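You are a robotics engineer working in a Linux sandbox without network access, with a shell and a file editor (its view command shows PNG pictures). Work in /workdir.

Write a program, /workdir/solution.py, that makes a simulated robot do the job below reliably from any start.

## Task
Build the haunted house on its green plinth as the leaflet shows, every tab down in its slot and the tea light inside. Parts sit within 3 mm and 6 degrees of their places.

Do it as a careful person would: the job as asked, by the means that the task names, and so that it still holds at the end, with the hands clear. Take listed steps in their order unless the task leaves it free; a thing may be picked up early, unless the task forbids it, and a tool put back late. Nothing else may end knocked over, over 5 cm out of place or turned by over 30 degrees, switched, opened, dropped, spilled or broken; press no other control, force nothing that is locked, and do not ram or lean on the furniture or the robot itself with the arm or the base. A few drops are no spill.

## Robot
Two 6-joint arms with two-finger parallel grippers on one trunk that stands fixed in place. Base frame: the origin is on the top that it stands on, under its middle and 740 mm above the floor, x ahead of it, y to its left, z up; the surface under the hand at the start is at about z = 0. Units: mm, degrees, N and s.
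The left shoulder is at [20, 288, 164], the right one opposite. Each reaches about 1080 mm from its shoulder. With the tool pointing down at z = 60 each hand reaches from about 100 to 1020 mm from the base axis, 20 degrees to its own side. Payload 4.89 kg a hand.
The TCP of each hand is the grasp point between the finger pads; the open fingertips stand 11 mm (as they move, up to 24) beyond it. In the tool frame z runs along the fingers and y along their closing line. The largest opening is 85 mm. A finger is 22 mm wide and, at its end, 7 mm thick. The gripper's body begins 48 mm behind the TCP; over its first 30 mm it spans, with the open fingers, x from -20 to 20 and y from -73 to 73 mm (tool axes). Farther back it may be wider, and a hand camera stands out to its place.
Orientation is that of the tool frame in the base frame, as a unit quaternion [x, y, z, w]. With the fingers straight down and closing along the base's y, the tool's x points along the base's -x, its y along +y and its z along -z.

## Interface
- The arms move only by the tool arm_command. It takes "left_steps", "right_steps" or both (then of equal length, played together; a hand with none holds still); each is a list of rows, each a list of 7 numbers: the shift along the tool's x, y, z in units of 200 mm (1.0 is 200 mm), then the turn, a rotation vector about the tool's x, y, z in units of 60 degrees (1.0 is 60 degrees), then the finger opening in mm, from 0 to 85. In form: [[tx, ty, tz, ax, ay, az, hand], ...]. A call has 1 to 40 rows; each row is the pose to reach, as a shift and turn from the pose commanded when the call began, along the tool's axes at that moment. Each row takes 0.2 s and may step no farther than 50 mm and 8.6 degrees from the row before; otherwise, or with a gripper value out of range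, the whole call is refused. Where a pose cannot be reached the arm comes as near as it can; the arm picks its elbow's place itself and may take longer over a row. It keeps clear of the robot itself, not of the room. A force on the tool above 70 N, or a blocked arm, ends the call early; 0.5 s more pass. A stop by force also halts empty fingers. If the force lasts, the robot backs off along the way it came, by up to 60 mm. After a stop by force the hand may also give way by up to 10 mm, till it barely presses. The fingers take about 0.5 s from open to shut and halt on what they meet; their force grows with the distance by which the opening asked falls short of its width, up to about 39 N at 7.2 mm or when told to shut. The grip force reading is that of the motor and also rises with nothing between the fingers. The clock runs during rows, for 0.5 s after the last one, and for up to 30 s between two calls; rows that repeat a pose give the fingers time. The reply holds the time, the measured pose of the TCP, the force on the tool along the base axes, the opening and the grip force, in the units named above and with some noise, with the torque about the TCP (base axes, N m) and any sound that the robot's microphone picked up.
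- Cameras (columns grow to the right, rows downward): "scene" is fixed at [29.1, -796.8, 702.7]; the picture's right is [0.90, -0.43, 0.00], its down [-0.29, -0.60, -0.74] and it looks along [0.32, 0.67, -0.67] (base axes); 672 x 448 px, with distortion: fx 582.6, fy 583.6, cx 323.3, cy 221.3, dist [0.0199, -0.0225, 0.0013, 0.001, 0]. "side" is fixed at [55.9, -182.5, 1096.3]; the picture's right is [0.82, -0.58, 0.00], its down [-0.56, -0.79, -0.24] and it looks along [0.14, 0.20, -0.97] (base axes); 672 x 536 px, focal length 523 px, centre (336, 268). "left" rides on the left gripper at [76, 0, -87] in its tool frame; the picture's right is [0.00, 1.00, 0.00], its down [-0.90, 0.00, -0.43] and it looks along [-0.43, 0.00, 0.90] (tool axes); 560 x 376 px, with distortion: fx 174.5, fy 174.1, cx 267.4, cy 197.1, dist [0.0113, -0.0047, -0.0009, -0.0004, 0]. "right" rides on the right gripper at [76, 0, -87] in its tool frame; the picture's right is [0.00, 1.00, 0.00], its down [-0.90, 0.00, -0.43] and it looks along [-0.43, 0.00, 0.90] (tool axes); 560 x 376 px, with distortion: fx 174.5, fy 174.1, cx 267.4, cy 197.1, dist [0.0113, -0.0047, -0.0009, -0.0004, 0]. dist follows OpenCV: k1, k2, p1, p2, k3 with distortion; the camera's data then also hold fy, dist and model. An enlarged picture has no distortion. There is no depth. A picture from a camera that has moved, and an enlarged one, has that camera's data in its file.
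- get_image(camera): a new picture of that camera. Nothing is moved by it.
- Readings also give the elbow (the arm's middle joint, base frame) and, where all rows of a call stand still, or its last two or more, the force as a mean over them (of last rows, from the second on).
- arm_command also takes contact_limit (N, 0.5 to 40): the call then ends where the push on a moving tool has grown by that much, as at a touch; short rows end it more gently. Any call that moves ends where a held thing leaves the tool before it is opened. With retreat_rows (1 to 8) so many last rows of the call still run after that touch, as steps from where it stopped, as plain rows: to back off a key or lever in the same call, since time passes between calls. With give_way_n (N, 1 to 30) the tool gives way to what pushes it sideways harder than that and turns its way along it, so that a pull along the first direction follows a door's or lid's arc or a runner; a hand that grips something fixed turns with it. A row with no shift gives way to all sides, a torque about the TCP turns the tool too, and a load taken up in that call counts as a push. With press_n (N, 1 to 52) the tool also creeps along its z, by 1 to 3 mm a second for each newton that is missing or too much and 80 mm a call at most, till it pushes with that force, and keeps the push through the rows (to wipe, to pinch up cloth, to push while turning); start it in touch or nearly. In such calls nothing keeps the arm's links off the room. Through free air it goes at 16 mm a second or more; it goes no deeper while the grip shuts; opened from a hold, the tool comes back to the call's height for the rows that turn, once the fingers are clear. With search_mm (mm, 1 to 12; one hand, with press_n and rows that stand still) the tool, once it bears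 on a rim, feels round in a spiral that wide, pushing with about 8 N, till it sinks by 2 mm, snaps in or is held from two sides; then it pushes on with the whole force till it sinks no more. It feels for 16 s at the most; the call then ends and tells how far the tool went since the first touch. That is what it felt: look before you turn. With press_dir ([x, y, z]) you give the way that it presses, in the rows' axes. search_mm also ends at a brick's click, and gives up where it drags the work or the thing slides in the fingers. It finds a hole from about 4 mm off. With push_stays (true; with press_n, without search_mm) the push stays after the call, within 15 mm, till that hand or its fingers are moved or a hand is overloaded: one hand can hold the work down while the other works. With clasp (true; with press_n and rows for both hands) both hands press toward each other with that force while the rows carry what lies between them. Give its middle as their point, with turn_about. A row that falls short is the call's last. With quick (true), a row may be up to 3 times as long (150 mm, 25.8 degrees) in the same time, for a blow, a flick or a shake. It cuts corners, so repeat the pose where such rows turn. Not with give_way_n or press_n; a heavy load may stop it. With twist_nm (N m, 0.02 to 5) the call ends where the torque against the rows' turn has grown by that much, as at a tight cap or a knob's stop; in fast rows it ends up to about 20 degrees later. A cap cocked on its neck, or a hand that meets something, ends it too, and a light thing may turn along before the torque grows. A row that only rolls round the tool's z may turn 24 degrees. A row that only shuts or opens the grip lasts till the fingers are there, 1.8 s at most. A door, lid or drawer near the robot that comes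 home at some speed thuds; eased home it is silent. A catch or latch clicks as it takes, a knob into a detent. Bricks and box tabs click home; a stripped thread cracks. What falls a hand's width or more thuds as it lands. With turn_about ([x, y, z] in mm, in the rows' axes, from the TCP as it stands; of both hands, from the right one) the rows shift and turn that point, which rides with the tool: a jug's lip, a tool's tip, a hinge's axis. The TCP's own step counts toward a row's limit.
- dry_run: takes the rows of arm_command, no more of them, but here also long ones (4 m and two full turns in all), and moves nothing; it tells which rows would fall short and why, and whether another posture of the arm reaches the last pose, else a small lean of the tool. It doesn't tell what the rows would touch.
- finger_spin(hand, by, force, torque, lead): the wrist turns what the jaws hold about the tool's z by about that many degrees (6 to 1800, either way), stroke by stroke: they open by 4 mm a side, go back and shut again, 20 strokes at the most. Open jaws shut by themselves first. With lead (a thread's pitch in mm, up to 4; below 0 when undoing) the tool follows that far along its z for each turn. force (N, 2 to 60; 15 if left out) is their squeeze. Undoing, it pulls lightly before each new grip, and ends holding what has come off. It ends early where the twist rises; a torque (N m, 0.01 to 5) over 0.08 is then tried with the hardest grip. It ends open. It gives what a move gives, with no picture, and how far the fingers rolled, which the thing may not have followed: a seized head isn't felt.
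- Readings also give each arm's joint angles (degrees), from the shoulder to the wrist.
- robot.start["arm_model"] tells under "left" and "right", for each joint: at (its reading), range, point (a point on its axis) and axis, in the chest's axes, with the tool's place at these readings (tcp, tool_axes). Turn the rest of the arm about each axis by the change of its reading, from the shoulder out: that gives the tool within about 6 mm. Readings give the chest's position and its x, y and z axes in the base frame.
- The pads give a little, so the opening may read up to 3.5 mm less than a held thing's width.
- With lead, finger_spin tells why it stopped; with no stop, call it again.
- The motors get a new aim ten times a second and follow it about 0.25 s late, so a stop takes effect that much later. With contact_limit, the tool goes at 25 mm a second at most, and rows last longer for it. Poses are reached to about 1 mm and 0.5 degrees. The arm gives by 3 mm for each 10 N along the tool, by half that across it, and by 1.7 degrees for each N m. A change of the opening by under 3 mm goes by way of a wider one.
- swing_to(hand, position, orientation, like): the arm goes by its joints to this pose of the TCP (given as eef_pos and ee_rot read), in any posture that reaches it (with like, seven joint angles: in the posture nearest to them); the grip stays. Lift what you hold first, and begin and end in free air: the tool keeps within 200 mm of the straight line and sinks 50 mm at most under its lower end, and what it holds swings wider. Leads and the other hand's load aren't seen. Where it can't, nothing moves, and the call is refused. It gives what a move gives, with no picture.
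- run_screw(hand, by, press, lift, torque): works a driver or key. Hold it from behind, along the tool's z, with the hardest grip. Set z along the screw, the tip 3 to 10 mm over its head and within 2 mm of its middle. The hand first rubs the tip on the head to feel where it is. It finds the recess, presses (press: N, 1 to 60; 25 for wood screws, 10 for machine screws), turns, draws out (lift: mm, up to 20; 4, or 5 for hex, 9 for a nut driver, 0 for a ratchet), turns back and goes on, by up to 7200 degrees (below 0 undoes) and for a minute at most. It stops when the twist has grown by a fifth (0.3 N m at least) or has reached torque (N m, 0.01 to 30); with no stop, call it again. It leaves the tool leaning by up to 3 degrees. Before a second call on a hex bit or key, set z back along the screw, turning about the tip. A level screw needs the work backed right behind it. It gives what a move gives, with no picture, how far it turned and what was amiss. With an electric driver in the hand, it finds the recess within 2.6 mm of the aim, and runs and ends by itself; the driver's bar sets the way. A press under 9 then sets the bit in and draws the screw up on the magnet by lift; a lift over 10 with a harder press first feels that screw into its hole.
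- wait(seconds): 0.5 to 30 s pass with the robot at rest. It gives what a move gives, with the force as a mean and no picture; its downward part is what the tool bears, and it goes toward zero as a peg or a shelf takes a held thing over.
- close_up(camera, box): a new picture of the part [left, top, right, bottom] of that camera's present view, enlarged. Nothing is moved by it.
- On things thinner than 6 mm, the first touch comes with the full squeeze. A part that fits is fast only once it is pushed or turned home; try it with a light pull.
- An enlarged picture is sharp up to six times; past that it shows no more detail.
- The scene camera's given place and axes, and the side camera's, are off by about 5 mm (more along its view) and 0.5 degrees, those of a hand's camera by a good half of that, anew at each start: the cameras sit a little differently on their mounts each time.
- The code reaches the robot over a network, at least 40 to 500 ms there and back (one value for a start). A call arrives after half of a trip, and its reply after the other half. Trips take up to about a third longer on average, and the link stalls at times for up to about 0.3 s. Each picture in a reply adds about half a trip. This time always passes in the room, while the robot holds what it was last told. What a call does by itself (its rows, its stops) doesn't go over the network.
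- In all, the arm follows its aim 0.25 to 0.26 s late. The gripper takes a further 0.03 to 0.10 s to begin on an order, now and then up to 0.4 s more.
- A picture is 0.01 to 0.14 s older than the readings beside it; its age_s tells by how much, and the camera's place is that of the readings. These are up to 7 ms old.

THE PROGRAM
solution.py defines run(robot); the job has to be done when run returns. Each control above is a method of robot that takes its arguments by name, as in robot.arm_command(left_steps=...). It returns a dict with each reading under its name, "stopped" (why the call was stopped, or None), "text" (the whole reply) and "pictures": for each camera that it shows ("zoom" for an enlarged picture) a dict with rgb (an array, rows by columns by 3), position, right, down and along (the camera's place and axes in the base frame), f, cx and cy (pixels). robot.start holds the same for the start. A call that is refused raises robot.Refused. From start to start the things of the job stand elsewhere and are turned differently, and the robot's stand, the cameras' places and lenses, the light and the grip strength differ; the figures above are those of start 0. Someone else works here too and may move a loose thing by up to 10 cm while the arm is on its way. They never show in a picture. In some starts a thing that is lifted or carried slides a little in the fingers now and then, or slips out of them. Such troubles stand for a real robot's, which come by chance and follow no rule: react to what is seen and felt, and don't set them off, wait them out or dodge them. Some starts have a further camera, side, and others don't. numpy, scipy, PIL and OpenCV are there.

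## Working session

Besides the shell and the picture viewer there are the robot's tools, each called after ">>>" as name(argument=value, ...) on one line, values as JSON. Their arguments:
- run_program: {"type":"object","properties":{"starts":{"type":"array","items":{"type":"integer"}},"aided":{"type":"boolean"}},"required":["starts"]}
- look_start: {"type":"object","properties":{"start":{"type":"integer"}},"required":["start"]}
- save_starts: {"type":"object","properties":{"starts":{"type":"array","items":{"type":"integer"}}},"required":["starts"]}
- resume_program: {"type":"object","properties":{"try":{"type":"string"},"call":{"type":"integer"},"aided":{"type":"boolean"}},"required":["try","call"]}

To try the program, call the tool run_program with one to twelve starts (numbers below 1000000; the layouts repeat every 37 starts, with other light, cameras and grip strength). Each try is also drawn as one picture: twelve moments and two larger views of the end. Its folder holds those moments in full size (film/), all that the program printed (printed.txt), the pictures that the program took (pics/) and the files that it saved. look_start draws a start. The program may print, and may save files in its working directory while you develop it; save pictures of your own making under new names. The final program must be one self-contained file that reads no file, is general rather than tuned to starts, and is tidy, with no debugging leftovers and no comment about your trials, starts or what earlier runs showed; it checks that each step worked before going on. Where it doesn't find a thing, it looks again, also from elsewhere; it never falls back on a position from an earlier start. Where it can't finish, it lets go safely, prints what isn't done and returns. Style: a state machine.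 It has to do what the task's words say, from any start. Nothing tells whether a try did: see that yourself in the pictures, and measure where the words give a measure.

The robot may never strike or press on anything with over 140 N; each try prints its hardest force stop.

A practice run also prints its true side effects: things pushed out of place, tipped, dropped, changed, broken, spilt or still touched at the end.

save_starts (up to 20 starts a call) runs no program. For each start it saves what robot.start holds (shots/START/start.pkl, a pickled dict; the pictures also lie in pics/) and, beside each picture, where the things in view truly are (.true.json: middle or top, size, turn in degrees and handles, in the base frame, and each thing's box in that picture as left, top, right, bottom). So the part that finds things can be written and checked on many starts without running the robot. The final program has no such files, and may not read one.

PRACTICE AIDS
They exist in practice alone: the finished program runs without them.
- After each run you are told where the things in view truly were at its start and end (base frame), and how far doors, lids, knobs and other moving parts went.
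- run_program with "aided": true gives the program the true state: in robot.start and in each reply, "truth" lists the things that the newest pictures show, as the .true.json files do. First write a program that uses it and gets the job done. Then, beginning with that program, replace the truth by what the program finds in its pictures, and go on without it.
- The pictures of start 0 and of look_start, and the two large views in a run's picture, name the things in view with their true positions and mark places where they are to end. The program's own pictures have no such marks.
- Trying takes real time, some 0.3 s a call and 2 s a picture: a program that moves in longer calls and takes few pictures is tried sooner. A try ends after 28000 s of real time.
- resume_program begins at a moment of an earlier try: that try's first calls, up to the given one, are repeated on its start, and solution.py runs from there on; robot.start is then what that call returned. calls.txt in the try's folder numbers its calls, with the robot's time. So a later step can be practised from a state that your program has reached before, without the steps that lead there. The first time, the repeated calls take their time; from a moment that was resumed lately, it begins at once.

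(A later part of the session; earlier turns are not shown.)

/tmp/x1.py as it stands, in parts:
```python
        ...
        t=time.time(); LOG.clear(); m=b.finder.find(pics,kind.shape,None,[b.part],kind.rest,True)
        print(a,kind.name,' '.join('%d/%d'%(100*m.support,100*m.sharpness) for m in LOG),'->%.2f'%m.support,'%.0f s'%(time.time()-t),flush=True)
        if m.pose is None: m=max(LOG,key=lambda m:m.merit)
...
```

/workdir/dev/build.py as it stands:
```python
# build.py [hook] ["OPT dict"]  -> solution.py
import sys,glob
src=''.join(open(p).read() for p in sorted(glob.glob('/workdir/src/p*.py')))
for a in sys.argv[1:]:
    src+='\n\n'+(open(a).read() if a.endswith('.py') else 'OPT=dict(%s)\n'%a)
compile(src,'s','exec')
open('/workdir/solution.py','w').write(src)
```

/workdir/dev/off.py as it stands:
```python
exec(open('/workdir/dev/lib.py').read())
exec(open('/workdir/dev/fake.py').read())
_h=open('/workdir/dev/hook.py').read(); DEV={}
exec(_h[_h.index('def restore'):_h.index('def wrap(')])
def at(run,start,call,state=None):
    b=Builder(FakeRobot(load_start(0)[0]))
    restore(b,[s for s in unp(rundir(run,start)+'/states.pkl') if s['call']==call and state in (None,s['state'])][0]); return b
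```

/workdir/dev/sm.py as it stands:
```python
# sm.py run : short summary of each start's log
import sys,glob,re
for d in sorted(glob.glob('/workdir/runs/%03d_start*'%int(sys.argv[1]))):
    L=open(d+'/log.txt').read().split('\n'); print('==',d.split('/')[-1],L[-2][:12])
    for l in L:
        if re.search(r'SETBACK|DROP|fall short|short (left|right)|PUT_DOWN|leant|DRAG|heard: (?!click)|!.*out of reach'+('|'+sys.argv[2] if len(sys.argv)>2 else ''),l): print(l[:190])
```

```bash
cd /workdir; awk '/c263 PICK BACK GABLE/{f=1} /CHECK BACK GABLE/{f=0} f' runs/025_start56/log.txt | grep -v "fit plinth" | cut -c1-170 | head -48; sed -n 25,36p runs/025_start56/log.txt | cut -c1-200; cat dev/show.py; python3 dev/show.py 25 56 0.6 3 p42 p43 p44 p53 p54 p55
```

```text
  730 c263 PICK BACK GABLE
  730 c263   handover right direct cost 0.3 w5 o23 d45 tcp [-0.   0.  94.4] along [ 0.  0. -1.] at [400.  33. 133.] lean 57 0.5s
  730 c263   picking left indirect cost 10.8 w36 o54 d6 tcp [ -0.  -21.2 -14.6] along [ 0.    0.97 -0.26] at [404.  73.  24.] lean 15 0.8s
  741 c268     fit back gable [84] sup 0.99/0.98 n100 at [398.   60.1   3. ] yaw 151.0 tilt 90.0 d [-0.8 -0.3 -0.3  0.2  0.1  0.2]
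  750 c275      shut left 36.0 F [ 1.  -0.5  1.2] [-0.4  1.2  0.6]
  752 c276 HAND_OVER BACK GABLE
  757 c279     fit back gable [85, 86] sup 0.98/0.84 n200 at [407.8  76.1  70.6] yaw -119.5 tilt 165.1 d [ 0.2 -0.6 -0.   0.4 -0.1  0.4]
  757 c279   handover right direct cost 0.3 w5 o23 d45 tcp [-0.   0.  94.4] along [ 0.  0. -1.] at [413. -23. 144.] lean 37 0.3s
  770 c284     fit back gable [87, 88] sup 0.98/0.84 n208 at [374.8  42.9  61.3] yaw -59.2 tilt 142.7 d [ 0.2  0.1 -0.2  0.5 -0.3 -0.2]
  770 c285     fit back gable [89] sup 0.99/0.92 n114 at [385.   26.8  69.3] yaw -149.7 tilt 37.7 d [-0.1  0.6 -0.2  0.2  0.  -0.7]
  776 c287       ! arm_command {'contact_limit': 5} stopped in row 8 (right hand): the force on the tool changed by as much as was asked; the commanded pose now lies on t
  776 c287       short right [-0.65 -0.8  -4.86 -0.1  -0.16 -0.05] [416.8 -27.1 148.9] [-0.3 -0.2  1.3]
  778 c289       ! arm_command {} stopped in row 2 (right hand): the held thing left the tool; the commanded pose is now the measured one 
  778 c289       short right [ 0.13 -0.03 76.54  0.    0.    0.  ] [418.7 -30.7 154.1] [ 0.4 -0.9 -0.2]
  778 c289   SETBACK the fingers did not get hold of it
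  778 c289 RECOVER BACK GABLE
  780 c290       ! arm_command {'contact_limit': 15} stopped in row 3 (left hand): the force on the tool changed by as much as was asked; the commanded pose now lies on t
  780 c290       short left [-31.25  -0.65  37.58   0.03  -0.58  -0.18] [370.   51.5  92.6] [ 0.6  0.3 -0.9]
  782 c291       ! arm_command {'contact_limit': 15} stopped in row 3 (right hand): the held thing left the tool; the commanded pose is now the measured one 
  782 c291       short left [ 1.45 -0.5  41.68  0.18  0.47 -0.15] [365.5  60.3 108.1] [ 0.  -0.6  0.1]
  823 c306     find plinth 90-95 sup 0.87/0.69 n2009 at [206.6  15.7  27.8] yaw 84.1 tilt 0.0 moved 0.7 8.8s
  823 c306 CARRY BACK GABLE
  823 c306 HAND_OVER BACK GABLE
  835 c309     fit back gable [96, 97] sup 0.99/0.86 n223 at [262.9 224.1 322. ] yaw -59.3 tilt 131.8 d [  7.5  -0.1  -5.1  -0.3 -48.2  -0.2]
  835 c309   handover right direct cost 0.3 w5 o23 d45 tcp [-0.   0.  94.4] along [ 0.  0. -1.] at [400.  32. 190.] lean 61 0.3s
  844 c313     fit back gable [98, 99] sup 1.00/0.83 n230 at [399.5 134.5 136.5] yaw -89.7 tilt 118.3 d [ 0.6  0.   0.2 -0.1 -0.4 -0.1]
  844 c314     fit back gable [100] sup 0.99/0.90 n117 at [399.3 114.5 145.8] yaw -180.0 tilt 62.0 d [ 0.7  0.1  0.2  0.  -0.1 -0.1]
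  860 c321      shut right 35.1 F [-0.5 -7.1  3.9] [ 0.4  7.6 -4.3]
  869 c323   SETBACK the fingers did not get hold of it
  869 c323 RECOVER BACK GABLE
  911 c341     find plinth 101-106 sup 0.93/0.73 n2022 at [206.7  15.4  28.2] yaw 84.0 tilt 0.0 moved 0.4 7.8s
  911 c341 CARRY BACK GABLE
  911 c341 HAND_OVER BACK GABLE
  921 c344     fit back gable [107, 108] sup 0.98/0.82 n222 at [430.1 230.6 317.5] yaw -89.9 tilt 178.5 d [-0.2  0.2 -0.6  0.1 -1.9 -0. ]
  921 c344   handover right direct cost 0.3 w5 o23 d45 tcp [-0.   0.  94.4] along [ 0.  0. -1.] at [400.  31. 190.] lean 62 0.4s
  930 c348     fit back gable [109, 110] sup 1.00/0.86 n230 at [400.5 135.  137.4] yaw -89.3 tilt 117.3 d [ 0.4 -0.3 -0.  -0.2 -0.2 -0.1]
  930 c349     fit back gable [111] sup 0.99/0.92 n117 at [400.2 115.1 146.7] yaw -180.0 tilt 63.1 d [ 0.8  0.2 -0.   0.1  0.3  0. ]
  936 c351       ! arm_command {'contact_limit': 5} stopped in row 8 (right hand): the force on the tool changed by as much as was asked; the commanded pose now lies on t
  936 c351       short right [-0.05  0.72 -3.42 -0.2  -0.01  0.06] [400.   26.4 192.4] [-0.1  0.   0.3]
  940 c353   SETBACK the fingers did not get hold of it
  940 c353 RECOVER BACK GABLE
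  984 c371     find plinth 112-117 sup 0.92/0.71 n2201 at [206.9  15.5  28.3] yaw 84.0 tilt 0.0 moved 0.3 9.1s
  984 c371 PUT_DOWN BACK GABLE
 1001 c375 RECOVER BACK GABLE
 1053 c400     find plinth 118-126 sup 0.83/0.59 n2129 at [206.7  15.3  27.6] yaw 84.2 tilt 0.0 moved 0.8 9.1s
 1053 c400     find holder 118-126 sup 0.80/0.54 n2161 at [238.6 279.1  65.8] yaw -95.1 tilt 0.0 moved 0.6 8.1s
 1053 c400     find holder 118-126 sup 0.93/0.65 n2944 at [ 222.9 -280.4   51.7] yaw -89.9 tilt 0.0 moved 0.7 11.0s
 1053 c400     find back gable 118-126 sup 1.00/0.72 n745 at [369.5  13.1   2.3] yaw 0.4 tilt 90.2 moved 58.8 15.1s
  163 c49     fit tea light [16, 17] sup 0.76/0.58 n248 at [264.9 492.3   0.4] yaw -98.5 tilt 0.5 d [-1.9 -0.  -1.3  0.1  2.2 -1.4]
  163 c49 PICK TEA LIGHT
  163 c49   picking right direct cost 6.4 w7 o25 d10 tcp [ 5.4  0.  44.8] along [-0.26  0.   -0.97] at [262. 487.  45.] lean 15 6.9s
  179 c51       short right [-10.47   5.76 -27.13  -0.6   -0.49   0.48] [254.1 484.  108.3] [-6.7 11.3 46.5]
  184 c53       ! arm_command {} stopped in row 13 (right hand): the held thing left the tool; the commanded pose is now the measured one heard: thud
  184 c53       short right [ 74.8  493.2  105.6   -9.04 -14.23 -60.89] [305.2 193.2 234.4] [0.6 1.4 0.6]
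  184 c53 PICK TEA LIGHT
  184 c53   picking right direct cost 6.6 w7 o25 d10 tcp [ 5.4  0.  44.8] along [-0.26  0.   -0.97] at [267. 487.  45.] lean 15 5.1s
  195 c57     fit tea light [18] sup 0.86/0.67 n124 at [264.9 492.2   0.7] yaw -68.7 tilt 0.5 d [ 0.1 -0.1  0.3 -0.2  0.1 -0.1]
  209 c64      shut right 35.1 F [0.  0.8 0. ] [-0.8  0.1  0.3]
  216 c66   SETBACK the fingers did not get hold of it
  216 c66 RECOVER TEA LIGHT
# show.py run start scale cols  items: pN (picture) or fN (fit whose last picture is N, non-plinth) or gN (plinth fit)
exec(open('/workdir/dev/lib.py').read())
d=rundir(sys.argv[1],sys.argv[2]); P=getpics(d); F=unp(d+'/fits.pkl'); sc=float(sys.argv[3]); ims=[]
for a in sys.argv[5:]:
    n=int(a[1:])
    if a[0]=='p':
        im=(255*(P[n].rgb/255)**.7).astype(np.uint8).copy(); cv2.putText(im,f'{n} {P[n].tag}',(3,14),0,.5,(255,255,0)); ims.append(small(im,sc))
    else: ims+=showfit(P,[f for f in F if f['pics'] and f['pics'][-1]==n and (f['name']=='plinth')==(a[0]=='g')][-1],sc)
save('/tmp/a.png',grid(ims,int(sys.argv[4])))
```

View /tmp/a.png

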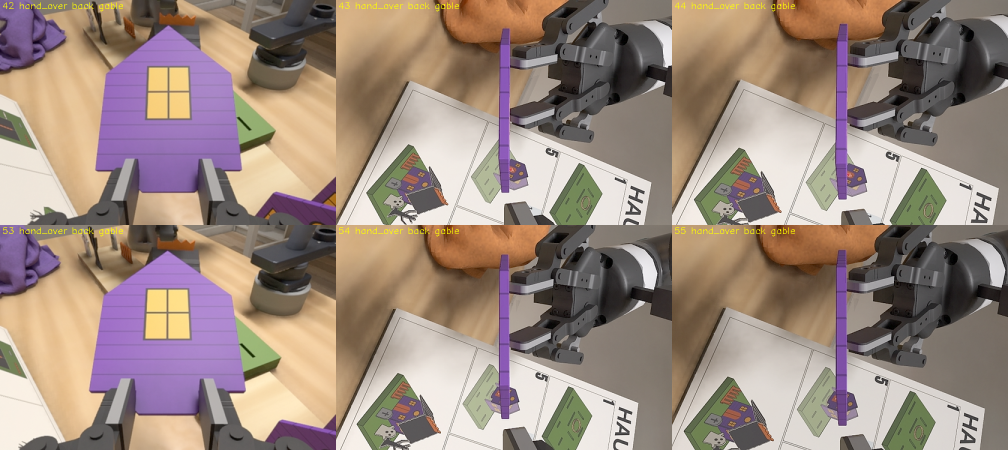

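```bash
cd /workdir; export OMP_NUM_THREADS=1; (timeout 560 python3 /tmp/w1.py 25:56 25:38 25:46 25:52 25:65 25:72 > /tmp/o1.txt 2>&1 &) ; timeout 560 python3 /tmp/x1.py 27:14:1 27:18:1 27:12:1 27:17:1 2>&1 | cut -c1-200; cat /tmp/o1.txt
```

```text
27:14:1 ghost 44/23 43/20 33/18 41/20 29/15 39/20 40/25 41/23 54/51 21/11 67/62 30/13 20/10 52/28 22/12 47/64 52/26 45/26 68/63 67/61 74/64 66/61 65/62 61/60 63/60 ->0.68 24 s
    at [ 664. -159.   20.] tilt 86
27:18:1 ghost 29/14 31/14 31/14 25/12 31/14 22/12 88/57 47/50 55/56 12/8 27/14 82/59 57/55 21/10 30/17 68/59 53/50 13/7 78/51 77/51 86/62 94/62 82/52 66/44 88/62 ->0.83 29 s
    at [ 630. -295.   43.] tilt 39
27:12:1 ghost 31/16 22/13 30/17 26/14 33/19 42/22 87/53 88/53 88/53 ->0.88 32 s
    at [ 436. -360.   32.] tilt 139
27:17:1 ghost 88/69 49/27 47/27 ->0.89 10 s
    at [ 406. -451.   20.] tilt 83
```

```bash
cd /workdir; export OMP_NUM_THREADS=1; sed -i "s|'%d/%d'%(100\*m.support,100\*m.sharpness) for m in LOG),'->|'%d/%d/%d'%(100*m.support,100*m.sharpness,m.count) for m in LOG),'->|" /tmp/x1.py; timeout 560 python3 /tmp/x1.py 27:14:1 27:14:2 27:18:1 27:18:2 27:12:1 27:17:1 2>&1 | cut -c1-300; cat /tmp/o1.txt
```

```text
27:14:1 ghost 44/23/212 43/20/183 33/18/196 41/20/197 29/15/183 39/20/238 40/25/596 41/23/632 54/51/210 21/11/228 67/62/126 30/13/193 20/10/191 52/28/400 22/12/199 47/64/115 52/26/141 45/26/637 68/63/135 67/61/141 74/64/117 66/61/149 65/62/154 61/60/145 63/60/156 ->0.68 32 s
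    at [ 664. -159.   20.] tilt 86
27:14:2 ghost 20/9/77 25/14/88 27/15/89 18/10/78 16/9/68 12/7/107 68/41/415 67/41/417 30/16/133 62/37/343 30/26/121 55/51/124 57/50/121 70/44/403 8/5/89 67/40/410 34/22/101 68/40/407 66/40/428 67/39/349 67/38/428 66/41/418 75/46/433 59/40/373 69/45/346 ->0.75 32 s
    at [ 311. -334.   41.] tilt 79
27:18:1 ghost 29/14/231 31/14/226 31/14/239 25/12/207 31/14/218 22/12/227 88/57/240 47/50/178 55/56/125 12/8/164 27/14/126 82/59/225 57/55/147 21/10/178 30/17/133 68/59/75 53/50/134 13/7/93 78/51/272 77/51/256 86/62/252 94/62/254 82/52/261 66/44/279 88/62/274 ->0.83 22 s
    at [ 630. -295.   43.] tilt 39
Traceback (most recent call last):
  File "/tmp/x1.py", line 13, in <module>
    for s,n in ([C[k] for k in which] if which else C):
                 ~^^^
IndexError: list index out of range
25:56 plinth 3/-1/0 | h1 3/-0/0 | h2 2/-0/0 | roof 4/180/10 | tea 6/-134/3 | c1 8/69/0 | c2 28/18/0 | leaf 1/-0/0 119 s
```

View /tmp/a14.png

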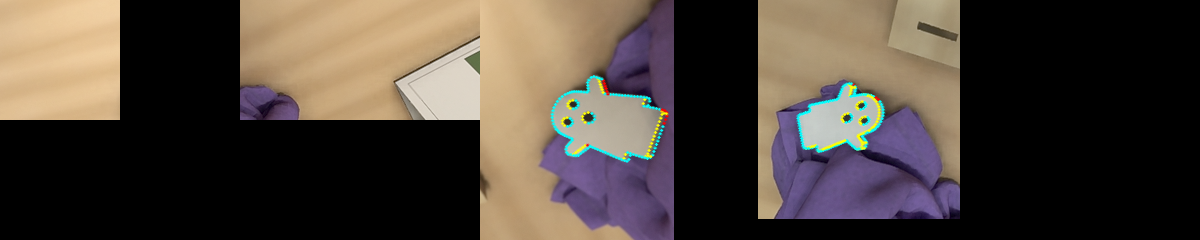

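```bash
sleep 200; cat /tmp/o1.txt; pgrep -fa w1.py
```

```text
25:56 plinth 3/-1/0 | h1 3/-0/0 | h2 2/-0/0 | roof 4/180/10 | tea 6/-134/3 | c1 8/69/0 | c2 28/18/0 | leaf 1/-0/0 119 s
25:38 plinth 4/-1/0 | h1 9/0/0 | h2 1/1/0 | roof 3/-0/8 | tea 5/-0/2 | c1 9/90/0 | c2 9/3/0 | leaf 2/0/0 182 s
25:46 plinth 6/-0/0 | h1 7/-0/0 | h2 2/1/0 | roof 4/180/0 | tea 2/-63/10 | c1 23/66/0 | c2 17/6/0 | leaf 7/-0/0 86 s
4362 timeout 560 python3 /tmp/w1.py 25:56 25:38 25:46 25:52 25:65 25:72
```

```bash
cd /workdir; pkill -f w1.py; python3 dev/build.py dev/hook.py "most=16,drop=['tea light','left side wall','ghost','fence'],when=(0.05,.95)"
```

```text
(no output)
```

>>> run_program(starts=[21,22,26,27])

```text
start 21: the program ran to its end; ended at 1903 s after 710 calls; force stops 0; side effects: none; picture: runs/028_start21/film.png
truly, at the start (base frame, mm): house plinth middle [322.0, 10.0, 15.0], turned -84.0 degrees; back gable middle [310.0, 400.0, 67.0], turned -90.0 degrees; side wall middle [236.0, 400.0, 44.0], turned -90.0 degrees; door gable middle [310.0, 280.0, 67.0], turned -90.0 degrees; bare tree middle [310.0, -315.0, 54.0], turned -90.0 degrees; ghost figure middle [310.0, -398.0, 41.0], turned -90.0 degrees; gravestone middle [236.0, -400.0, 32.0], turned -90.0 degrees; picket fence middle [236.0, -318.0, 27.0], turned -90.0 degrees; side wall middle [236.0, 280.0, 44.0], turned -90.0 degrees; battery tea light middle [151.0, 85.0, 18.0], turned -160.0 degrees; house roof middle [170.0, -195.0, 48.0], turned 102.0 degrees; haunted house leaflet middle [592.0, -4.0, 133.0], turned -83.0 degrees; purple t-shirt middle [482.0, -405.0, 36.0], its own corners (two of the hem, then the upper outer ends) [[482.0, -325.0, 2.0], [493.0, -398.0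, 2.0], [390.0, -452.0, 1.0], [565.0, -350.0, 1.0]], the middle of its top edge [469.0, -487.0, 5.0], 19% lying open; orange t-shirt middle [478.0, 425.0, 36.0], its own corners (two of the hem, then the upper outer ends) [[478.0, 345.0, 2.0], [467.0, 418.0, 2.0], [570.0, 472.0, 1.0], [395.0, 370.0, 1.0]], the middle of its top edge [491.0, 507.0, 5.0], 20% lying open; figure holder middle [273.0, -280.0, 8.0], turned -90.0 degrees; wall holder middle [273.0, 300.0, 8.0], turned -90.0 degrees
truly, at the end (base frame, mm): house plinth middle [322.0, 10.0, 15.0], turned -84.0 degrees; back gable middle [381.0, 38.0, 75.0], turned 96.0 degrees; side wall middle [349.0, -8.0, 52.0], turned -174.0 degrees; door gable middle [307.0, 30.0, 75.0], turned -84.0 degrees; bare tree middle [374.0, -59.0, 62.0], turned 96.0 degrees; ghost figure middle [317.0, -59.0, 49.0], turned -84.0 degrees; gravestone middle [266.0, -31.0, 40.0], turned 95.0 degrees; picket fence middle [257.0, 62.0, 35.0], turned 96.0 degrees; side wall middle [340.0, 76.0, 52.0], turned 6.0 degrees; battery tea light middle [344.0, 33.0, 42.0], turned 173.0 degrees; house roof middle [345.0, 34.0, 123.0], turned 96.0 degrees; purple t-shirt middle [482.0, -405.0, 36.0], its own corners (two of the hem, then the upper outer ends) [[482.0, -325.0, 2.0], [493.0, -398.0, 2.0], [390.0, -452.0, 1.0], [565.0, -350.0, 1.0]], the middle of its top edge [469.0, -487.0, 5.0], 19% lying open; orange t-shirt middle [478.0, 425.0, 36.0], its own corners (two of the hem, then the upper outer ends) [[478.0, 345.0, 2.0], [467.0, 418.0, 2.0], [570.0, 472.0, 1.0], [395.0, 370.0, 1.0]], the middle of its top edge [491.0, 507.0, 5.0], 20% lying open; figure holder middle [273.0, -280.0, 8.0], turned -90.0 degrees; wall holder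 middle [273.0, 300.0, 8.0], turned -90.0 degrees; haunted house leaflet middle [592.0, -4.0, 133.0], turned -83.0 degrees
The haunted house is built.
setbacks: ['carry tea light: it slipped out of the fingers', 'seat tea light: it does not go down into its seat', 'carry left side wall: it slipped out of the fingers', 'carry ghost: it slipped out of the fingers', 'carry fence: it slipped out of the fingers']

start 22: the program ran to its end; ended at 1589 s after 622 calls; force stops 0; side effects: none; picture: runs/028_start22/film.png
truly, at the start (base frame, mm): house plinth middle [226.0, -8.0, 15.0], turned -3.0 degrees; back gable middle [288.0, 396.0, 67.0], turned -86.0 degrees; side wall middle [214.0, 390.0, 44.0], turned -86.0 degrees; door gable middle [297.0, 276.0, 67.0], turned -86.0 degrees; bare tree middle [310.0, -315.0, 54.0], turned -90.0 degrees; ghost figure middle [310.0, -398.0, 41.0], turned -90.0 degrees; gravestone middle [236.0, -400.0, 32.0], turned -90.0 degrees; picket fence middle [236.0, -318.0, 27.0], turned -90.0 degrees; side wall middle [223.0, 270.0, 44.0], turned -86.0 degrees; battery tea light middle [394.0, 43.0, 18.0], turned 160.0 degrees; house roof middle [357.0, -171.0, 49.0], turned -86.0 degrees; haunted house leaflet middle [595.0, -11.0, 133.0], turned -95.0 degrees; purple t-shirt middle [482.0, -405.0, 36.0], its own corners (two of the hem, then the upper outer ends) [[482.0, -325.0, 2.0], [493.0, -398.0, 2.0], [390.0, -452.0, 1.0], [565.0, -350.0, 1.0]], the middle of its top edge [469.0, -487.0, 5.0], 19% lying open; figure holder middle [273.0, -280.0, 8.0], turned -90.0 degrees; orange t-shirt middle [478.0, 425.0, 36.0], its own corners (two of the hem, then the upper outer ends) [[478.0, 345.0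, 2.0], [467.0, 418.0, 2.0], [570.0, 472.0, 1.0], [395.0, 370.0, 1.0]], the middle of its top edge [491.0, 507.0, 5.0], 20% lying open
truly, at the end (base frame, mm): house plinth middle [226.0, -8.0, 15.0], turned -3.0 degrees; back gable middle [207.0, 54.0, 75.0], turned 176.0 degrees; side wall middle [248.0, 14.0, 52.0], turned -93.0 degrees; door gable middle [203.0, -20.0, 75.0], turned -4.0 degrees; bare tree middle [301.0, 33.0, 62.0], turned -3.0 degrees; ghost figure middle [293.0, -25.0, 49.0], turned 177.0 degrees; gravestone middle [257.0, -70.0, 40.0], turned 176.0 degrees; picket fence middle [165.0, -65.0, 35.0], turned -3.0 degrees; side wall middle [163.0, 20.0, 52.0], turned 87.0 degrees; battery tea light middle [206.0, 17.0, 42.0], turned 118.0 degrees; house roof middle [205.0, 17.0, 123.0], turned -4.0 degrees; purple t-shirt middle [482.0, -405.0, 36.0], its own corners (two of the hem, then the upper outer ends) [[482.0, -325.0, 2.0], [493.0, -398.0, 2.0], [390.0, -452.0, 1.0], [565.0, -350.0, 1.0]], the middle of its top edge [469.0, -487.0, 5.0], 19% lying open; orange t-shirt middle [478.0, 425.0, 36.0], its own corners (two of the hem, then the upper outer ends) [[478.0, 345.0, 2.0], [467.0, 418.0, 2.0], [570.0, 472.0, 1.0], [395.0, 370.0, 1.0]], the middle of its top edge [491.0, 507.0, 5.0], 20% lying open; figure holder middle [273.0, -280.0, 8.0], turned -90.0 degrees; wall holder middle [258.0, 293.0, 8.0], turned -86.0 degrees; haunted house leaflet middle [595.0, -11.0, 133.0], turned -95.0 degrees
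The haunted house is built.
setbacks: ['carry tea light: it slipped out of the fingers', 'carry left side wall: it slipped out of the fingers', 'carry ghost: it slipped out of the fingers', 'carry fence: it slipped out of the fingers']

start 26: the program ran to its end; ended at 1836 s after 654 calls; force stops 0; side effects: none; picture: runs/028_start26/film.png
truly, at the start (base frame, mm): house plinth middle [279.0, -2.0, 15.0], turned -88.0 degrees; back gable middle [310.0, 400.0, 67.0], turned -90.0 degrees; side wall middle [236.0, 400.0, 44.0], turned -90.0 degrees; door gable middle [310.0, 280.0, 67.0], turned -90.0 degrees; bare tree middle [310.0, -315.0, 54.0], turned -90.0 degrees; ghost figure middle [310.0, -398.0, 41.0], turned -90.0 degrees; gravestone middle [236.0, -400.0, 32.0], turned -90.0 degrees; picket fence middle [236.0, -318.0, 27.0], turned -90.0 degrees; side wall middle [236.0, 280.0, 44.0], turned -90.0 degrees; battery tea light middle [177.0, 193.0, 18.0], turned -156.0 degrees; house roof middle [380.0, -192.0, 48.0], turned -97.0 degrees; purple t-shirt middle [482.0, -405.0, 36.0], its own corners (two of the hem, then the upper outer ends) [[483.0, -325.0, 2.0], [493.0, -397.0, 2.0], [390.0, -452.0, 1.0], [565.0, -350.0, 1.0]], the middle of its top edge [469.0, -487.0, 5.0], 19% lying open; haunted house leaflet middle [617.0, -8.0, 133.0], turned -91.0 degrees; orange t-shirt middle [478.0, 425.0, 36.0], its own corners (two of the hem, then the upper outer ends) [[477.0, 346.0, 2.0], [467.0, 418.0, 2.0], [570.0, 472.0, 1.0], [395.0, 370.0, 1.0]], the middle of its top edge [491.0, 507.0, 5.0], 20% lying open; wall holder middle [273.0, 300.0, 8.0], turned -90.0 degrees; figure holder middle [273.0, -280.0, 8.0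], turned -90.0 degrees
truly, at the end (base frame, mm): house plinth middle [279.0, -2.0, 15.0], turned -88.0 degrees; back gable middle [339.0, 22.0, 75.0], turned 92.0 degrees; side wall middle [304.0, -21.0, 52.0], turned -178.0 degrees; door gable middle [265.0, 20.0, 75.0], turned -88.0 degrees; bare tree middle [310.0, -315.0, 54.0], turned -90.0 degrees; ghost figure middle [195.0, -406.0, 12.0], turned -16.0 degrees; gravestone middle [235.0, -400.0, 32.0], turned -90.0 degrees; picket fence middle [235.0, -318.0, 27.0], turned -90.0 degrees; side wall middle [301.0, 64.0, 52.0], turned 2.0 degrees; battery tea light middle [302.0, 20.0, 42.0], turned 87.0 degrees; house roof middle [302.0, 21.0, 123.0], turned -88.0 degrees; purple t-shirt middle [482.0, -405.0, 36.0], its own corners (two of the hem, then the upper outer ends) [[483.0, -325.0, 2.0], [493.0, -397.0, 2.0], [390.0, -452.0, 1.0], [565.0, -350.0, 1.0]], the middle of its top edge [469.0, -487.0, 5.0], 19% lying open; orange t-shirt middle [478.0, 425.0, 36.0], its own corners (two of the hem, then the upper outer ends) [[477.0, 346.0, 2.0], [467.0, 418.0, 2.0], [570.0, 472.0, 1.0], [395.0, 370.0, 1.0]], the middle of its top edge [491.0, 507.0, 5.0], 20% lying open; wall holder middle [273.0, 300.0, 8.0], turned -90.0 degrees; figure holder middle [273.0, -280.0, 8.0], turned -90.0 degrees
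Not done: ghost, tree, fence, gravestone (no grasp has room).
setbacks: ['carry tea light: it slipped out of the fingers', 'carry left side wall: it slipped out of the fingers', 'carry ghost: it slipped out of the fingers', 'pick ghost: no grasp has room', 'pick ghost: no grasp has room', 'pick ghost: no grasp has room', 'pick ghost: no grasp has room', 'pick ghost: no grasp has room', 'pick ghost: no grasp has room', 'pick ghost: no grasp has room']

start 27: the program ran to its end; ended at 1982 s after 737 calls; force stops 0; side effects: none; picture: runs/028_start27/film.png
truly, at the start (base frame, mm): house plinth middle [352.0, 18.0, 15.0], turned 24.0 degrees; back gable middle [310.0, 400.0, 67.0], turned -90.0 degrees; side wall middle [236.0, 400.0, 44.0], turned -90.0 degrees; door gable middle [310.0, 280.0, 67.0], turned -90.0 degrees; bare tree middle [313.0, -313.0, 54.0], turned -90.0 degrees; ghost figure middle [313.0, -396.0, 41.0], turned -90.0 degrees; gravestone middle [239.0, -399.0, 32.0], turned -90.0 degrees; picket fence middle [239.0, -317.0, 27.0], turned -90.0 degrees; side wall middle [236.0, 280.0, 44.0], turned -90.0 degrees; battery tea light middle [168.0, 64.0, 18.0], turned 144.0 degrees; house roof middle [144.0, -218.0, 48.0], turned -128.0 degrees; haunted house leaflet middle [605.0, -4.0, 133.0], turned -89.0 degrees; purple t-shirt middle [482.0, -405.0, 36.0], its own corners (two of the hem, then the upper outer ends) [[483.0, -325.0, 2.0], [493.0, -397.0, 2.0], [390.0, -452.0, 1.0], [565.0, -350.0, 1.0]], the middle of its top edge [469.0, -487.0, 5.0], 19% lying open; orange t-shirt middle [478.0, 425.0, 36.0], its own corners (two of the hem, then the upper outer ends) [[477.0, 346.0, 2.0], [467.0, 418.0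, 2.0], [570.0, 472.0, 1.0], [395.0, 370.0, 1.0]], the middle of its top edge [491.0, 507.0, 5.0], 20% lying open
truly, at the end (base frame, mm): house plinth middle [352.0, 18.0, 15.0], turned 24.0 degrees; back gable middle [307.0, 66.0, 75.0], turned -156.0 degrees; side wall middle [361.0, 49.0, 52.0], turned -66.0 degrees; door gable middle [338.0, -3.0, 75.0], turned 24.0 degrees; bare tree middle [400.0, 89.0, 62.0], turned 23.0 degrees; ghost figure middle [419.0, 35.0, 49.0], turned -157.0 degrees; gravestone middle [409.0, -22.0, 40.0], turned -156.0 degrees; picket fence middle [323.0, -60.0, 35.0], turned 24.0 degrees; side wall middle [283.0, 14.0, 52.0], turned 113.0 degrees; battery tea light middle [323.0, 32.0, 42.0], turned -174.0 degrees; house roof middle [322.0, 32.0, 123.0], turned 24.0 degrees; purple t-shirt middle [482.0, -405.0, 36.0], its own corners (two of the hem, then the upper outer ends) [[483.0, -325.0, 2.0], [493.0, -397.0, 2.0], [390.0, -452.0, 1.0], [565.0, -350.0, 1.0]], the middle of its top edge [469.0, -487.0, 5.0], 19% lying open; orange t-shirt middle [478.0, 425.0, 36.0], its own corners (two of the hem, then the upper outer ends) [[477.0, 346.0, 2.0], [467.0, 418.0, 2.0], [570.0, 472.0, 1.0], [395.0, 370.0, 1.0]], the middle of its top edge [491.0, 507.0, 5.0], 20% lying open; figure holder middle [280.0, -277.0, 8.0], turned -92.0 degrees; wall holder middle [273.0, 300.0, 8.0], turned -90.0 degrees; haunted house leaflet middle [605.0, -4.0, 133.0], turned -89.0 degrees
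The haunted house is built.
setbacks: ['carry tea light: it slipped out of the fingers', 'carry left side wall: it slipped out of the fingers', 'carry ghost: it slipped out of the fingers', 'locate ghost: it was not found', 'locate ghost: it was not found', 'locate ghost: it was not found', 'carry fence: it slipped out of the fingers']
```

```bash
cd /workdir; python3 dev/sm.py 28 | cut -c1-170 | grep -v "slipped out" | head -60; grep -E "ghost|GHOST" runs/028_start26/log.txt | cut -c1-150 | sed -n 5,22p
```

```text
== 028_start21  1883 c707 S
  179 c62   DEV DROP at [247.8  59.5 101. ]
  383 c129       short right [ -1.     0.32 -11.    -0.03   0.03  -0.14] [344.   34.7  74.3] [-2.6 -2.2 27.5]
  389 c133   SETBACK it does not go down into its seat
  456 c159 PUT_DOWN TEA LIGHT
  477 c161       short right [  0.07  -0.32 -26.44   0.01   0.23   0.04] [189.5 -20.8  43.3] [1.5 1.4 1.6]
  810 c285   DEV DROP at [312.7  79.5 130. ]
 1262 c475       ! arm_command {} None heard: thud
 1262 c475   DEV DROP at [ 309.3 -368.7  187.9]
 1604 c603   DEV DROP at [ 240.7 -264.8  107.8]
== 028_start22  1566 c619 S
  174 c57   DEV DROP at [343.5  35.5  98.4]
  413 c162   DEV DROP at [184.1 128.1 182.1]
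  882 c360       ! arm_command {} None heard: thud
  882 c360   DEV DROP at [ 310.7 -356.6  189.1]
 1217 c496   DEV DROP at [ 203.4 -197.8  105.6]
== 028_start26  1824 c651 S
  194 c60   DEV DROP at [301.5  21.7 108. ]
  464 c168   DEV DROP at [280.2  77.3 130.1]
  923 c372       ! arm_command {} None heard: thud
  923 c372   DEV DROP at [ 294.1 -308.2  202.8]
 1034 c409   SETBACK no grasp has room
 1151 c445   SETBACK no grasp has room
 1269 c482   SETBACK no grasp has room
 1385 c518   SETBACK no grasp has room
 1496 c551   SETBACK no grasp has room
 1618 c587   SETBACK no grasp has room
 1726 c621   SETBACK no grasp has room
== 028_start27  1959 c734 S
  184 c60   DEV DROP at [322.5  31.7 107.4]
  432 c164       ! arm_command {} None heard: thud
  432 c164   DEV DROP at [267.8  89.  220.9]
  983 c382   DEV DROP at [ 349.2 -256.6  127.9]
 1100 c419   SETBACK it was not found
 1244 c463   SETBACK it was not found
 1375 c502   SETBACK it was not found
 1690 c629   DEV DROP at [ 310.5 -109.6  105.8]
  917 c371 CARRY GHOST
  925 c373 RECOVER GHOST
  975 c397     find ghost 108-116 sup 0.89/0.65 n828 at [ 195.  -406.6   12.6] yaw 164.2 tilt 84.6  10.2s
  975 c397 REVIEW GHOST
 1018 c404 NEXT_STEP GHOST
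 1018 c404 LOCATE GHOST
 1034 c409     fit ghost [120, 121] sup 0.81/0.69 n273 at [ 189.6 -430.4    9.7] yaw 164.3 tilt 84.4 d [-0.2 -0.8  0.4 -0.3  0.1 -0.1]
 1034 c409 PICK GHOST
 1034 c409 RECOVER GHOST
 1091 c433     find ghost 122-130 sup 0.84/0.62 n763 at [ 195.2 -406.3   11.7] yaw 164.2 tilt 84.7 moved 0.4 2.2s
 1091 c433 REVIEW GHOST
 1135 c440 NEXT_STEP GHOST
 1135 c440 LOCATE GHOST
 1151 c445     fit ghost [134, 135] sup 0.81/0.67 n273 at [ 189.5 -430.9    9.6] yaw 164.5 tilt 84.7 d [-0.2  0.1 -0.3 -0.1  0.2  0.7]
 1151 c445 PICK GHOST
 1151 c445 RECOVER GHOST
 1206 c469     find ghost 136-144 sup 0.91/0.71 n440 at [ 194.8 -406.2   11.9] yaw 164.0 tilt 84.2 moved 0.8 44.4s
 1206 c469 REVIEW GHOST
```

```bash
cd /workdir; python3 dev/show.py 28 26 0.7 2 f121; grep -v "fit plinth" runs/028_start21/log.txt | awk '/DEV DROP/{n++} n==1' | cut -c1-175 | head -44;  grep -E "ghost" runs/028_start27/log.txt | cut -c1-150 | sed -n 3,14p
```

```text
  179 c62   DEV DROP at [247.8  59.5 101. ]
  181 c63   SETBACK it slipped out of the fingers
  181 c63 RECOVER TEA LIGHT
  229 c86     find plinth 19-27 sup 0.85/0.61 n2124 at [322.4   9.8  15.2] yaw -84.4 tilt 0.1 moved 0.2 4.5s
  229 c86     find holder 19-27 sup 0.83/0.56 n2505 at [273.4 300.2  65.6] yaw -90.0 tilt 0.0 moved 0.5 6.4s
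  229 c86     find holder 19-27 sup 0.93/0.64 n2362 at [ 273.2 -279.4   53.2] yaw -90.0 tilt 0.0 moved 1.3 6.1s
  229 c86     find roof 19-27 sup 0.86/0.63 n987 at [ 169.7 -195.    48.9] yaw 101.6 tilt 7.9 moved 2.0 2.9s
  229 c86     find tea light 19-27 sup 0.83/0.53 n628 at [220.8  87.4  15. ] yaw 93.1 tilt 137.4  51.6s
  229 c86 NEXT_STEP TEA LIGHT
  229 c86 LOCATE TEA LIGHT
  264 c90     fit tea light [28, 29] sup 0.91/0.59 n188 at [209.6  87.3  25.6] yaw 90.7 tilt 135.5 d [ 0.  -1.   0.1 -1.9 -1.2  2.1]
  264 c90 PICK TEA LIGHT
  264 c90   handover right direct cost 3.7 w37 o55 d23 tcp [-0.  -0.  31.1] along [ 0.  0. -1.] at [392. 197. 251.] lean 87 1.8s
  264 c90   picking left indirect cost 8.1 w37 o55 d26 tcp [11.4  0.  -2.9] along [-0.71  0.    0.71] at [216.  88.  36.] lean 2 18.1s
  287 c94     fit tea light [30] sup 0.96/0.78 n94 at [209.7  86.8  26.5] yaw 3.3 tilt 135.4 d [ 0.7  0.6 -0.5 -0.1  0.1 -0.2]
  294 c98      shut left 36.8 F [ 0.9 -0.1  0.3] [ 0.1 -0.4 -1.2]
  296 c99 HAND_OVER TEA LIGHT
  302 c103     fit tea light [31, 32] sup 0.56/0.38 n157 at [215.1  86.5  82.6] yaw -179.4 tilt 177.2 d [-0.  -0.6  1.   0.   0.7 -0.1]
  302 c103     fit tea light [31, 32] sup 0.45/0.29 n151 at [212.6  86.9  85.7] yaw -179.9 tilt 162.2 d [ 3.1 -0.3 -1.2 -0.2 -2.9 -0.3]
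  302 c103     fit tea light [31, 32] sup 0.51/0.28 n186 at [215.9  86.2  79.7] yaw -178.7 tilt 166.3 d [ 0.6 -0.7  3.9 -0.2  5.9 -0.1]
  302 c103     fit tea light [31, 32] sup 0.51/0.29 n149 at [217.8  86.5  81.1] yaw 177.5 tilt 128.6 d [-3.6 -0.5 -0.2 -0.1  5.8 -0.1]
  302 c103     fit tea light [31, 32] sup 0.48/0.23 n169 at [211.5  87.1  80.9] yaw -177.6 tilt 144.0 d [ 4.4  0.1 -0.6 -0.1  8.5  0. ]
  302 c103     fit tea light [31, 32] sup 0.45/0.24 n149 at [216.2  86.4  81.6] yaw 174.9 tilt 112.9 d [-2.2 -0.6 -0.4  0.1 -3.6 -0.1]
  302 c103     fit tea light [31, 32] sup 0.31/0.17 n203 at [215.5  87.   82.6] yaw -171.8 tilt 111.3 d [ 0.7 -0.1  0.7 -0.4  0.7 -0.4]
  302 c103   handover right direct cost 3.7 w37 o55 d23 tcp [-0.  -0.  31.1] along [ 0.  0. -1.] at [392. 197. 251.] lean 87 1.4s
  328 c110     fit tea light [33, 34] sup 0.69/0.54 n184 at [404.3 217.9 251.7] yaw 58.4 tilt 131.5 d [-0.4  0.2  1.4  0.8 -0.6  1. ]
  328 c110     fit tea light [33, 34] sup 0.70/0.44 n183 at [404.4 217.9 252.3] yaw 59.6 tilt 135.1 d [ -1.    0.3   0.6   0.6 -17.1   0.4]
  328 c110     fit tea light [33, 34] sup 0.69/0.54 n184 at [404.3 217.9 251.7] yaw 58.4 tilt 131.4 d [ 0.1  0.2  1.4  1.  19.2  0.9]
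  328 c110     fit tea light [33, 34] sup 0.61/0.25 n195 at [402.5 214.8 252.3] yaw 59.7 tilt 170.8 d [-4.9  0.2  0.2  0.4 -6.4  0.3]
  328 c110     fit tea light [33, 34] sup 0.55/0.25 n193 at [406.4 219.3 249. ] yaw -119.8 tilt 86.8 d [ 3.3  1.3 -1.1 -0.5 -0.4 -0. ]
  328 c110     fit tea light [33, 34] sup 0.59/0.27 n194 at [402.4 214.3 253.4] yaw 59.9 tilt 175.6 d [ -4.6   0.4  -3.    0.  -17.8   0.1]
  328 c110     fit tea light [33, 34] sup 0.47/0.23 n210 at [403.1 214.9 251.2] yaw -116.6 tilt 64.4 d [3.1 0.6 3.4 1.3 2.2 1.4]
  328 c111     fit tea light [35] sup 0.72/0.58 n112 at [407.2 223.  248.4] yaw 64.0 tilt 87.2 d [ 0.1 -0.4 -0.6 -0.8 -0.2  0.1]
  345 c117      shut right 36.8 F [ 0.3  0.2 -0.3] [-0.6  0.  -0.3]
  349 c119 CARRY TEA LIGHT
  361 c124     fit tea light [36, 37] sup 0.61/0.47 n202 at [343.6  34.2  91.9] yaw -134.4 tilt 179.7 d [-0.2 -0.1  0.6  0.1  0.3  0.1]
  361 c124     fit tea light [36, 37] sup 0.57/0.28 n198 at [344.6  35.1  92. ] yaw -134.3 tilt 170.3 d [-1.7 -0.1 -0.  -0.  -9.9 -0. ]
  361 c124     fit tea light [36, 37] sup 0.53/0.30 n187 at [337.7  28.2  94.1] yaw -134.5 tilt 139.1 d [  7.2  -0.   -4.3   0.1 -20.5  -0.1]
  361 c124     fit tea light [36, 37] sup 0.43/0.24 n216 at [347.6  38.   85.2] yaw -134.2 tilt 126.0 d [-9.2 -0.3  1.2  0.   9.4  0.2]
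  361 c124     fit tea light [36, 37] sup 0.54/0.32 n188 at [337.6  28.1  93.9] yaw -134.5 tilt 137.2 d [ 4.9 -0.  -6.9  0.   2.6 -0.1]
  361 c124     fit tea light [36, 37] sup 0.41/0.23 n219 at [348.1  38.8  84. ] yaw -133.8 tilt 119.6 d [-10.4  -0.1  -3.3   0.3  -9.3   0. ]
  361 c124     fit tea light [36, 37] sup 0.41/0.30 n186 at [341.8  32.1  89.9] yaw -134.9 tilt 109.0 d [ 3.4 -0.2 -1.5  0.5 -0.6 -0.1]
  361 c124 LOWER TEA LIGHT
  374 c128     fit tea light [38, 39] sup 0.59/0.42 n203 at [343.4  34.3  62.7] yaw -134.4 tilt 179.6 d [-0.  -0.   0.2  0.1  0.1  0.1]
 1044 c409     find ghost 108-116 sup 0.67/0.65 n86 at [ 630.3 -216.9   32.4] yaw 177.9 tilt 159.3  25.4s
 1100 c419     fit ghost [120, 121] sup 0.39/0.39 n266 at [ 625.4 -225.6   49.8] yaw 175.0 tilt 154.1 d [-0.6 -4.9  5.5 -4.4 -3.2  2. ]
 1179 c450     find ghost 122-130 sup 0.77/0.44 n15 at [ 630.  -215.3   32.6] yaw 178.4 tilt 158.4 moved 0.8 45.3s
 1244 c463     fit ghost [134, 135] sup 0.40/0.39 n265 at [ 619.2 -227.1   55. ] yaw 175.1 tilt 154.7 d [ 3.6 -5.9 -1.7 -2.8 -2.5  2.6]
 1311 c490     find ghost 136-144 sup 0.98/0.90 n98 at [ 629.9 -211.6   34. ] yaw -176.9 tilt 162.6 moved 8.6 0.6s
 1375 c502     fit ghost [148, 149] sup 0.39/0.38 n264 at [ 618.4 -226.8   55.9] yaw 174.4 tilt 152.5 d [  5.2 -13.9   0.  -12.5  -5.8   7.3]
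 1424 c524     find ghost 150-158 sup 0.68/0.42 n527 at [ 397.2 -267.1   25.7] yaw 130.6 tilt 76.2 moved 258.0 28.2s
 1478 c534     fit ghost [162, 163] sup 0.84/0.67 n266 at [ 372.9 -262.4   19. ] yaw 174.9 tilt 78.4 d [ 0.3 -3.6 -0.4 -0.4 -2.3 13.7]
 1488 c538     fit ghost [164] sup 0.90/0.82 n116 at [ 373.4 -262.4   19.2] yaw 174.0 tilt 78.4 d [ 0.1 -0.   0.5  0.2 -0.  -0.2]
 1507 c547     fit ghost [165, 166] sup 0.81/0.68 n172 at [ 383.9 -263.1   77.7] yaw 176.6 tilt 176.2 d [-0.   0.   0.2  0.1  0.4 -0.1]
 1532 c554     fit ghost [167, 168] sup 0.86/0.73 n168 at [ 404.5 -212.6   96.3] yaw -30.2 tilt 142.1 d [-0.7  0.1 -0.1  0.  -0.1  0.1]
 1532 c555     fit ghost [169] sup 0.99/0.88 n96 at [ 412.2 -217.2   90.9] yaw -30.2 tilt 37.5 d [ 0.  -0.   0.2  0.  -0.  -0. ]
```

View /tmp/a.png

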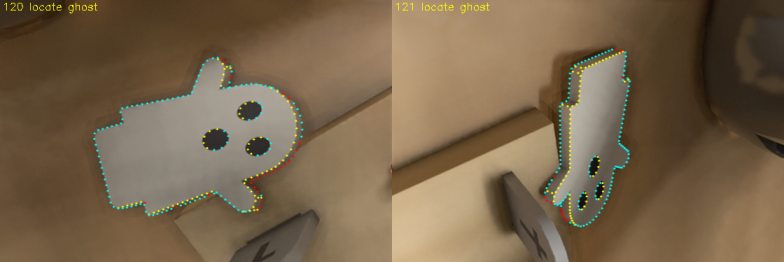

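```bash
cd /workdir; grep -v "fit plinth" runs/028_start21/log.txt | awk '/c124 LOWER TEA/{n++} n==1' | grep -v "fit tea light .3[89]" | cut -c1-175 | head -16; cat >> dev/show.py <<'E'
E
sed -i "s/\[f for f in F if f\['pics'\] and f\['pics'\]\[-1\]==n and (f\['name'\]=='plinth')==(a\[0\]=='g')\]\[-1\]/max([f for f in F if f['pics'] and f['pics'][-1]==n and (f['name']=='plinth')==(a[0]=='g')],key=lambda f:f['sharpness'])/" dev/show.py; python3 dev/show.py 28 21 0.55 4 f32 f34 f37 f39
```

```text
  361 c124 LOWER TEA LIGHT
  374 c128 SEAT TEA LIGHT
  383 c129      {} off [ 0.31 -0.87 18.51  0.03 -0.03  0.14] F [-2.6 -2.2 27.5] open 36.8
  383 c129       short right [ -1.     0.32 -11.    -0.03   0.03  -0.14] [344.   34.7  74.3] [-2.6 -2.2 27.5]
  384 c130      {} off [ 0.24 -3.2  13.22 -0.99 -0.1  -0.38] F [ 0.5  1.1 33. ] open 36.8
  386 c131      {} off [ 0.04 -2.79 12.92 -1.29 -0.22  0.14] F [ 0.9  5.  33.1] open 36.8
  387 c132      {} off [-0.04 -0.06 11.13 -1.2  -0.01  0.14] F [ 1.2  2.8 34.4] open 36.6
  389 c133      {'press_n': 4} off [-0.59  4.05 11.42 -0.18  0.06  0.03] F [0.5 0.4 4.9] open 36.6
  389 c133   SETBACK it does not go down into its seat
  389 c133 RECOVER TEA LIGHT
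  428 c151     find plinth 40-45 sup 0.87/0.60 n2198 at [322.4   9.8  15.2] yaw -84.2 tilt 0.1 moved 0.7 4.8s
  428 c151 CARRY TEA LIGHT
  444 c156     fit tea light [46, 47] sup 0.65/0.50 n183 at [343.6  33.8  99.4] yaw -133.9 tilt 179.0 d [-0.8 -0.  -7.2 -0.2  1.3 -0. ]
  444 c156     fit tea light [46, 47] sup 0.32/0.22 n207 at [342.3  30.6  81.4] yaw -133.9 tilt 162.2 d [-1.3 -1.3 11.   0.3 -1.9 -0.1]
  444 c156     fit tea light [46, 47] sup 0.43/0.27 n163 at [339.3  29.7  96.3] yaw -133.9 tilt 152.8 d [ 3.5  0.2 -5.6  0.1 -6.8 -0. ]
  444 c156     fit tea light [46, 47] sup 0.24/0.17 n197 at [343.6  33.7  89.2] yaw -134.0 tilt 133.5 d [-2.6 -0.1  1.6  0.1  1.9  0. ]
```

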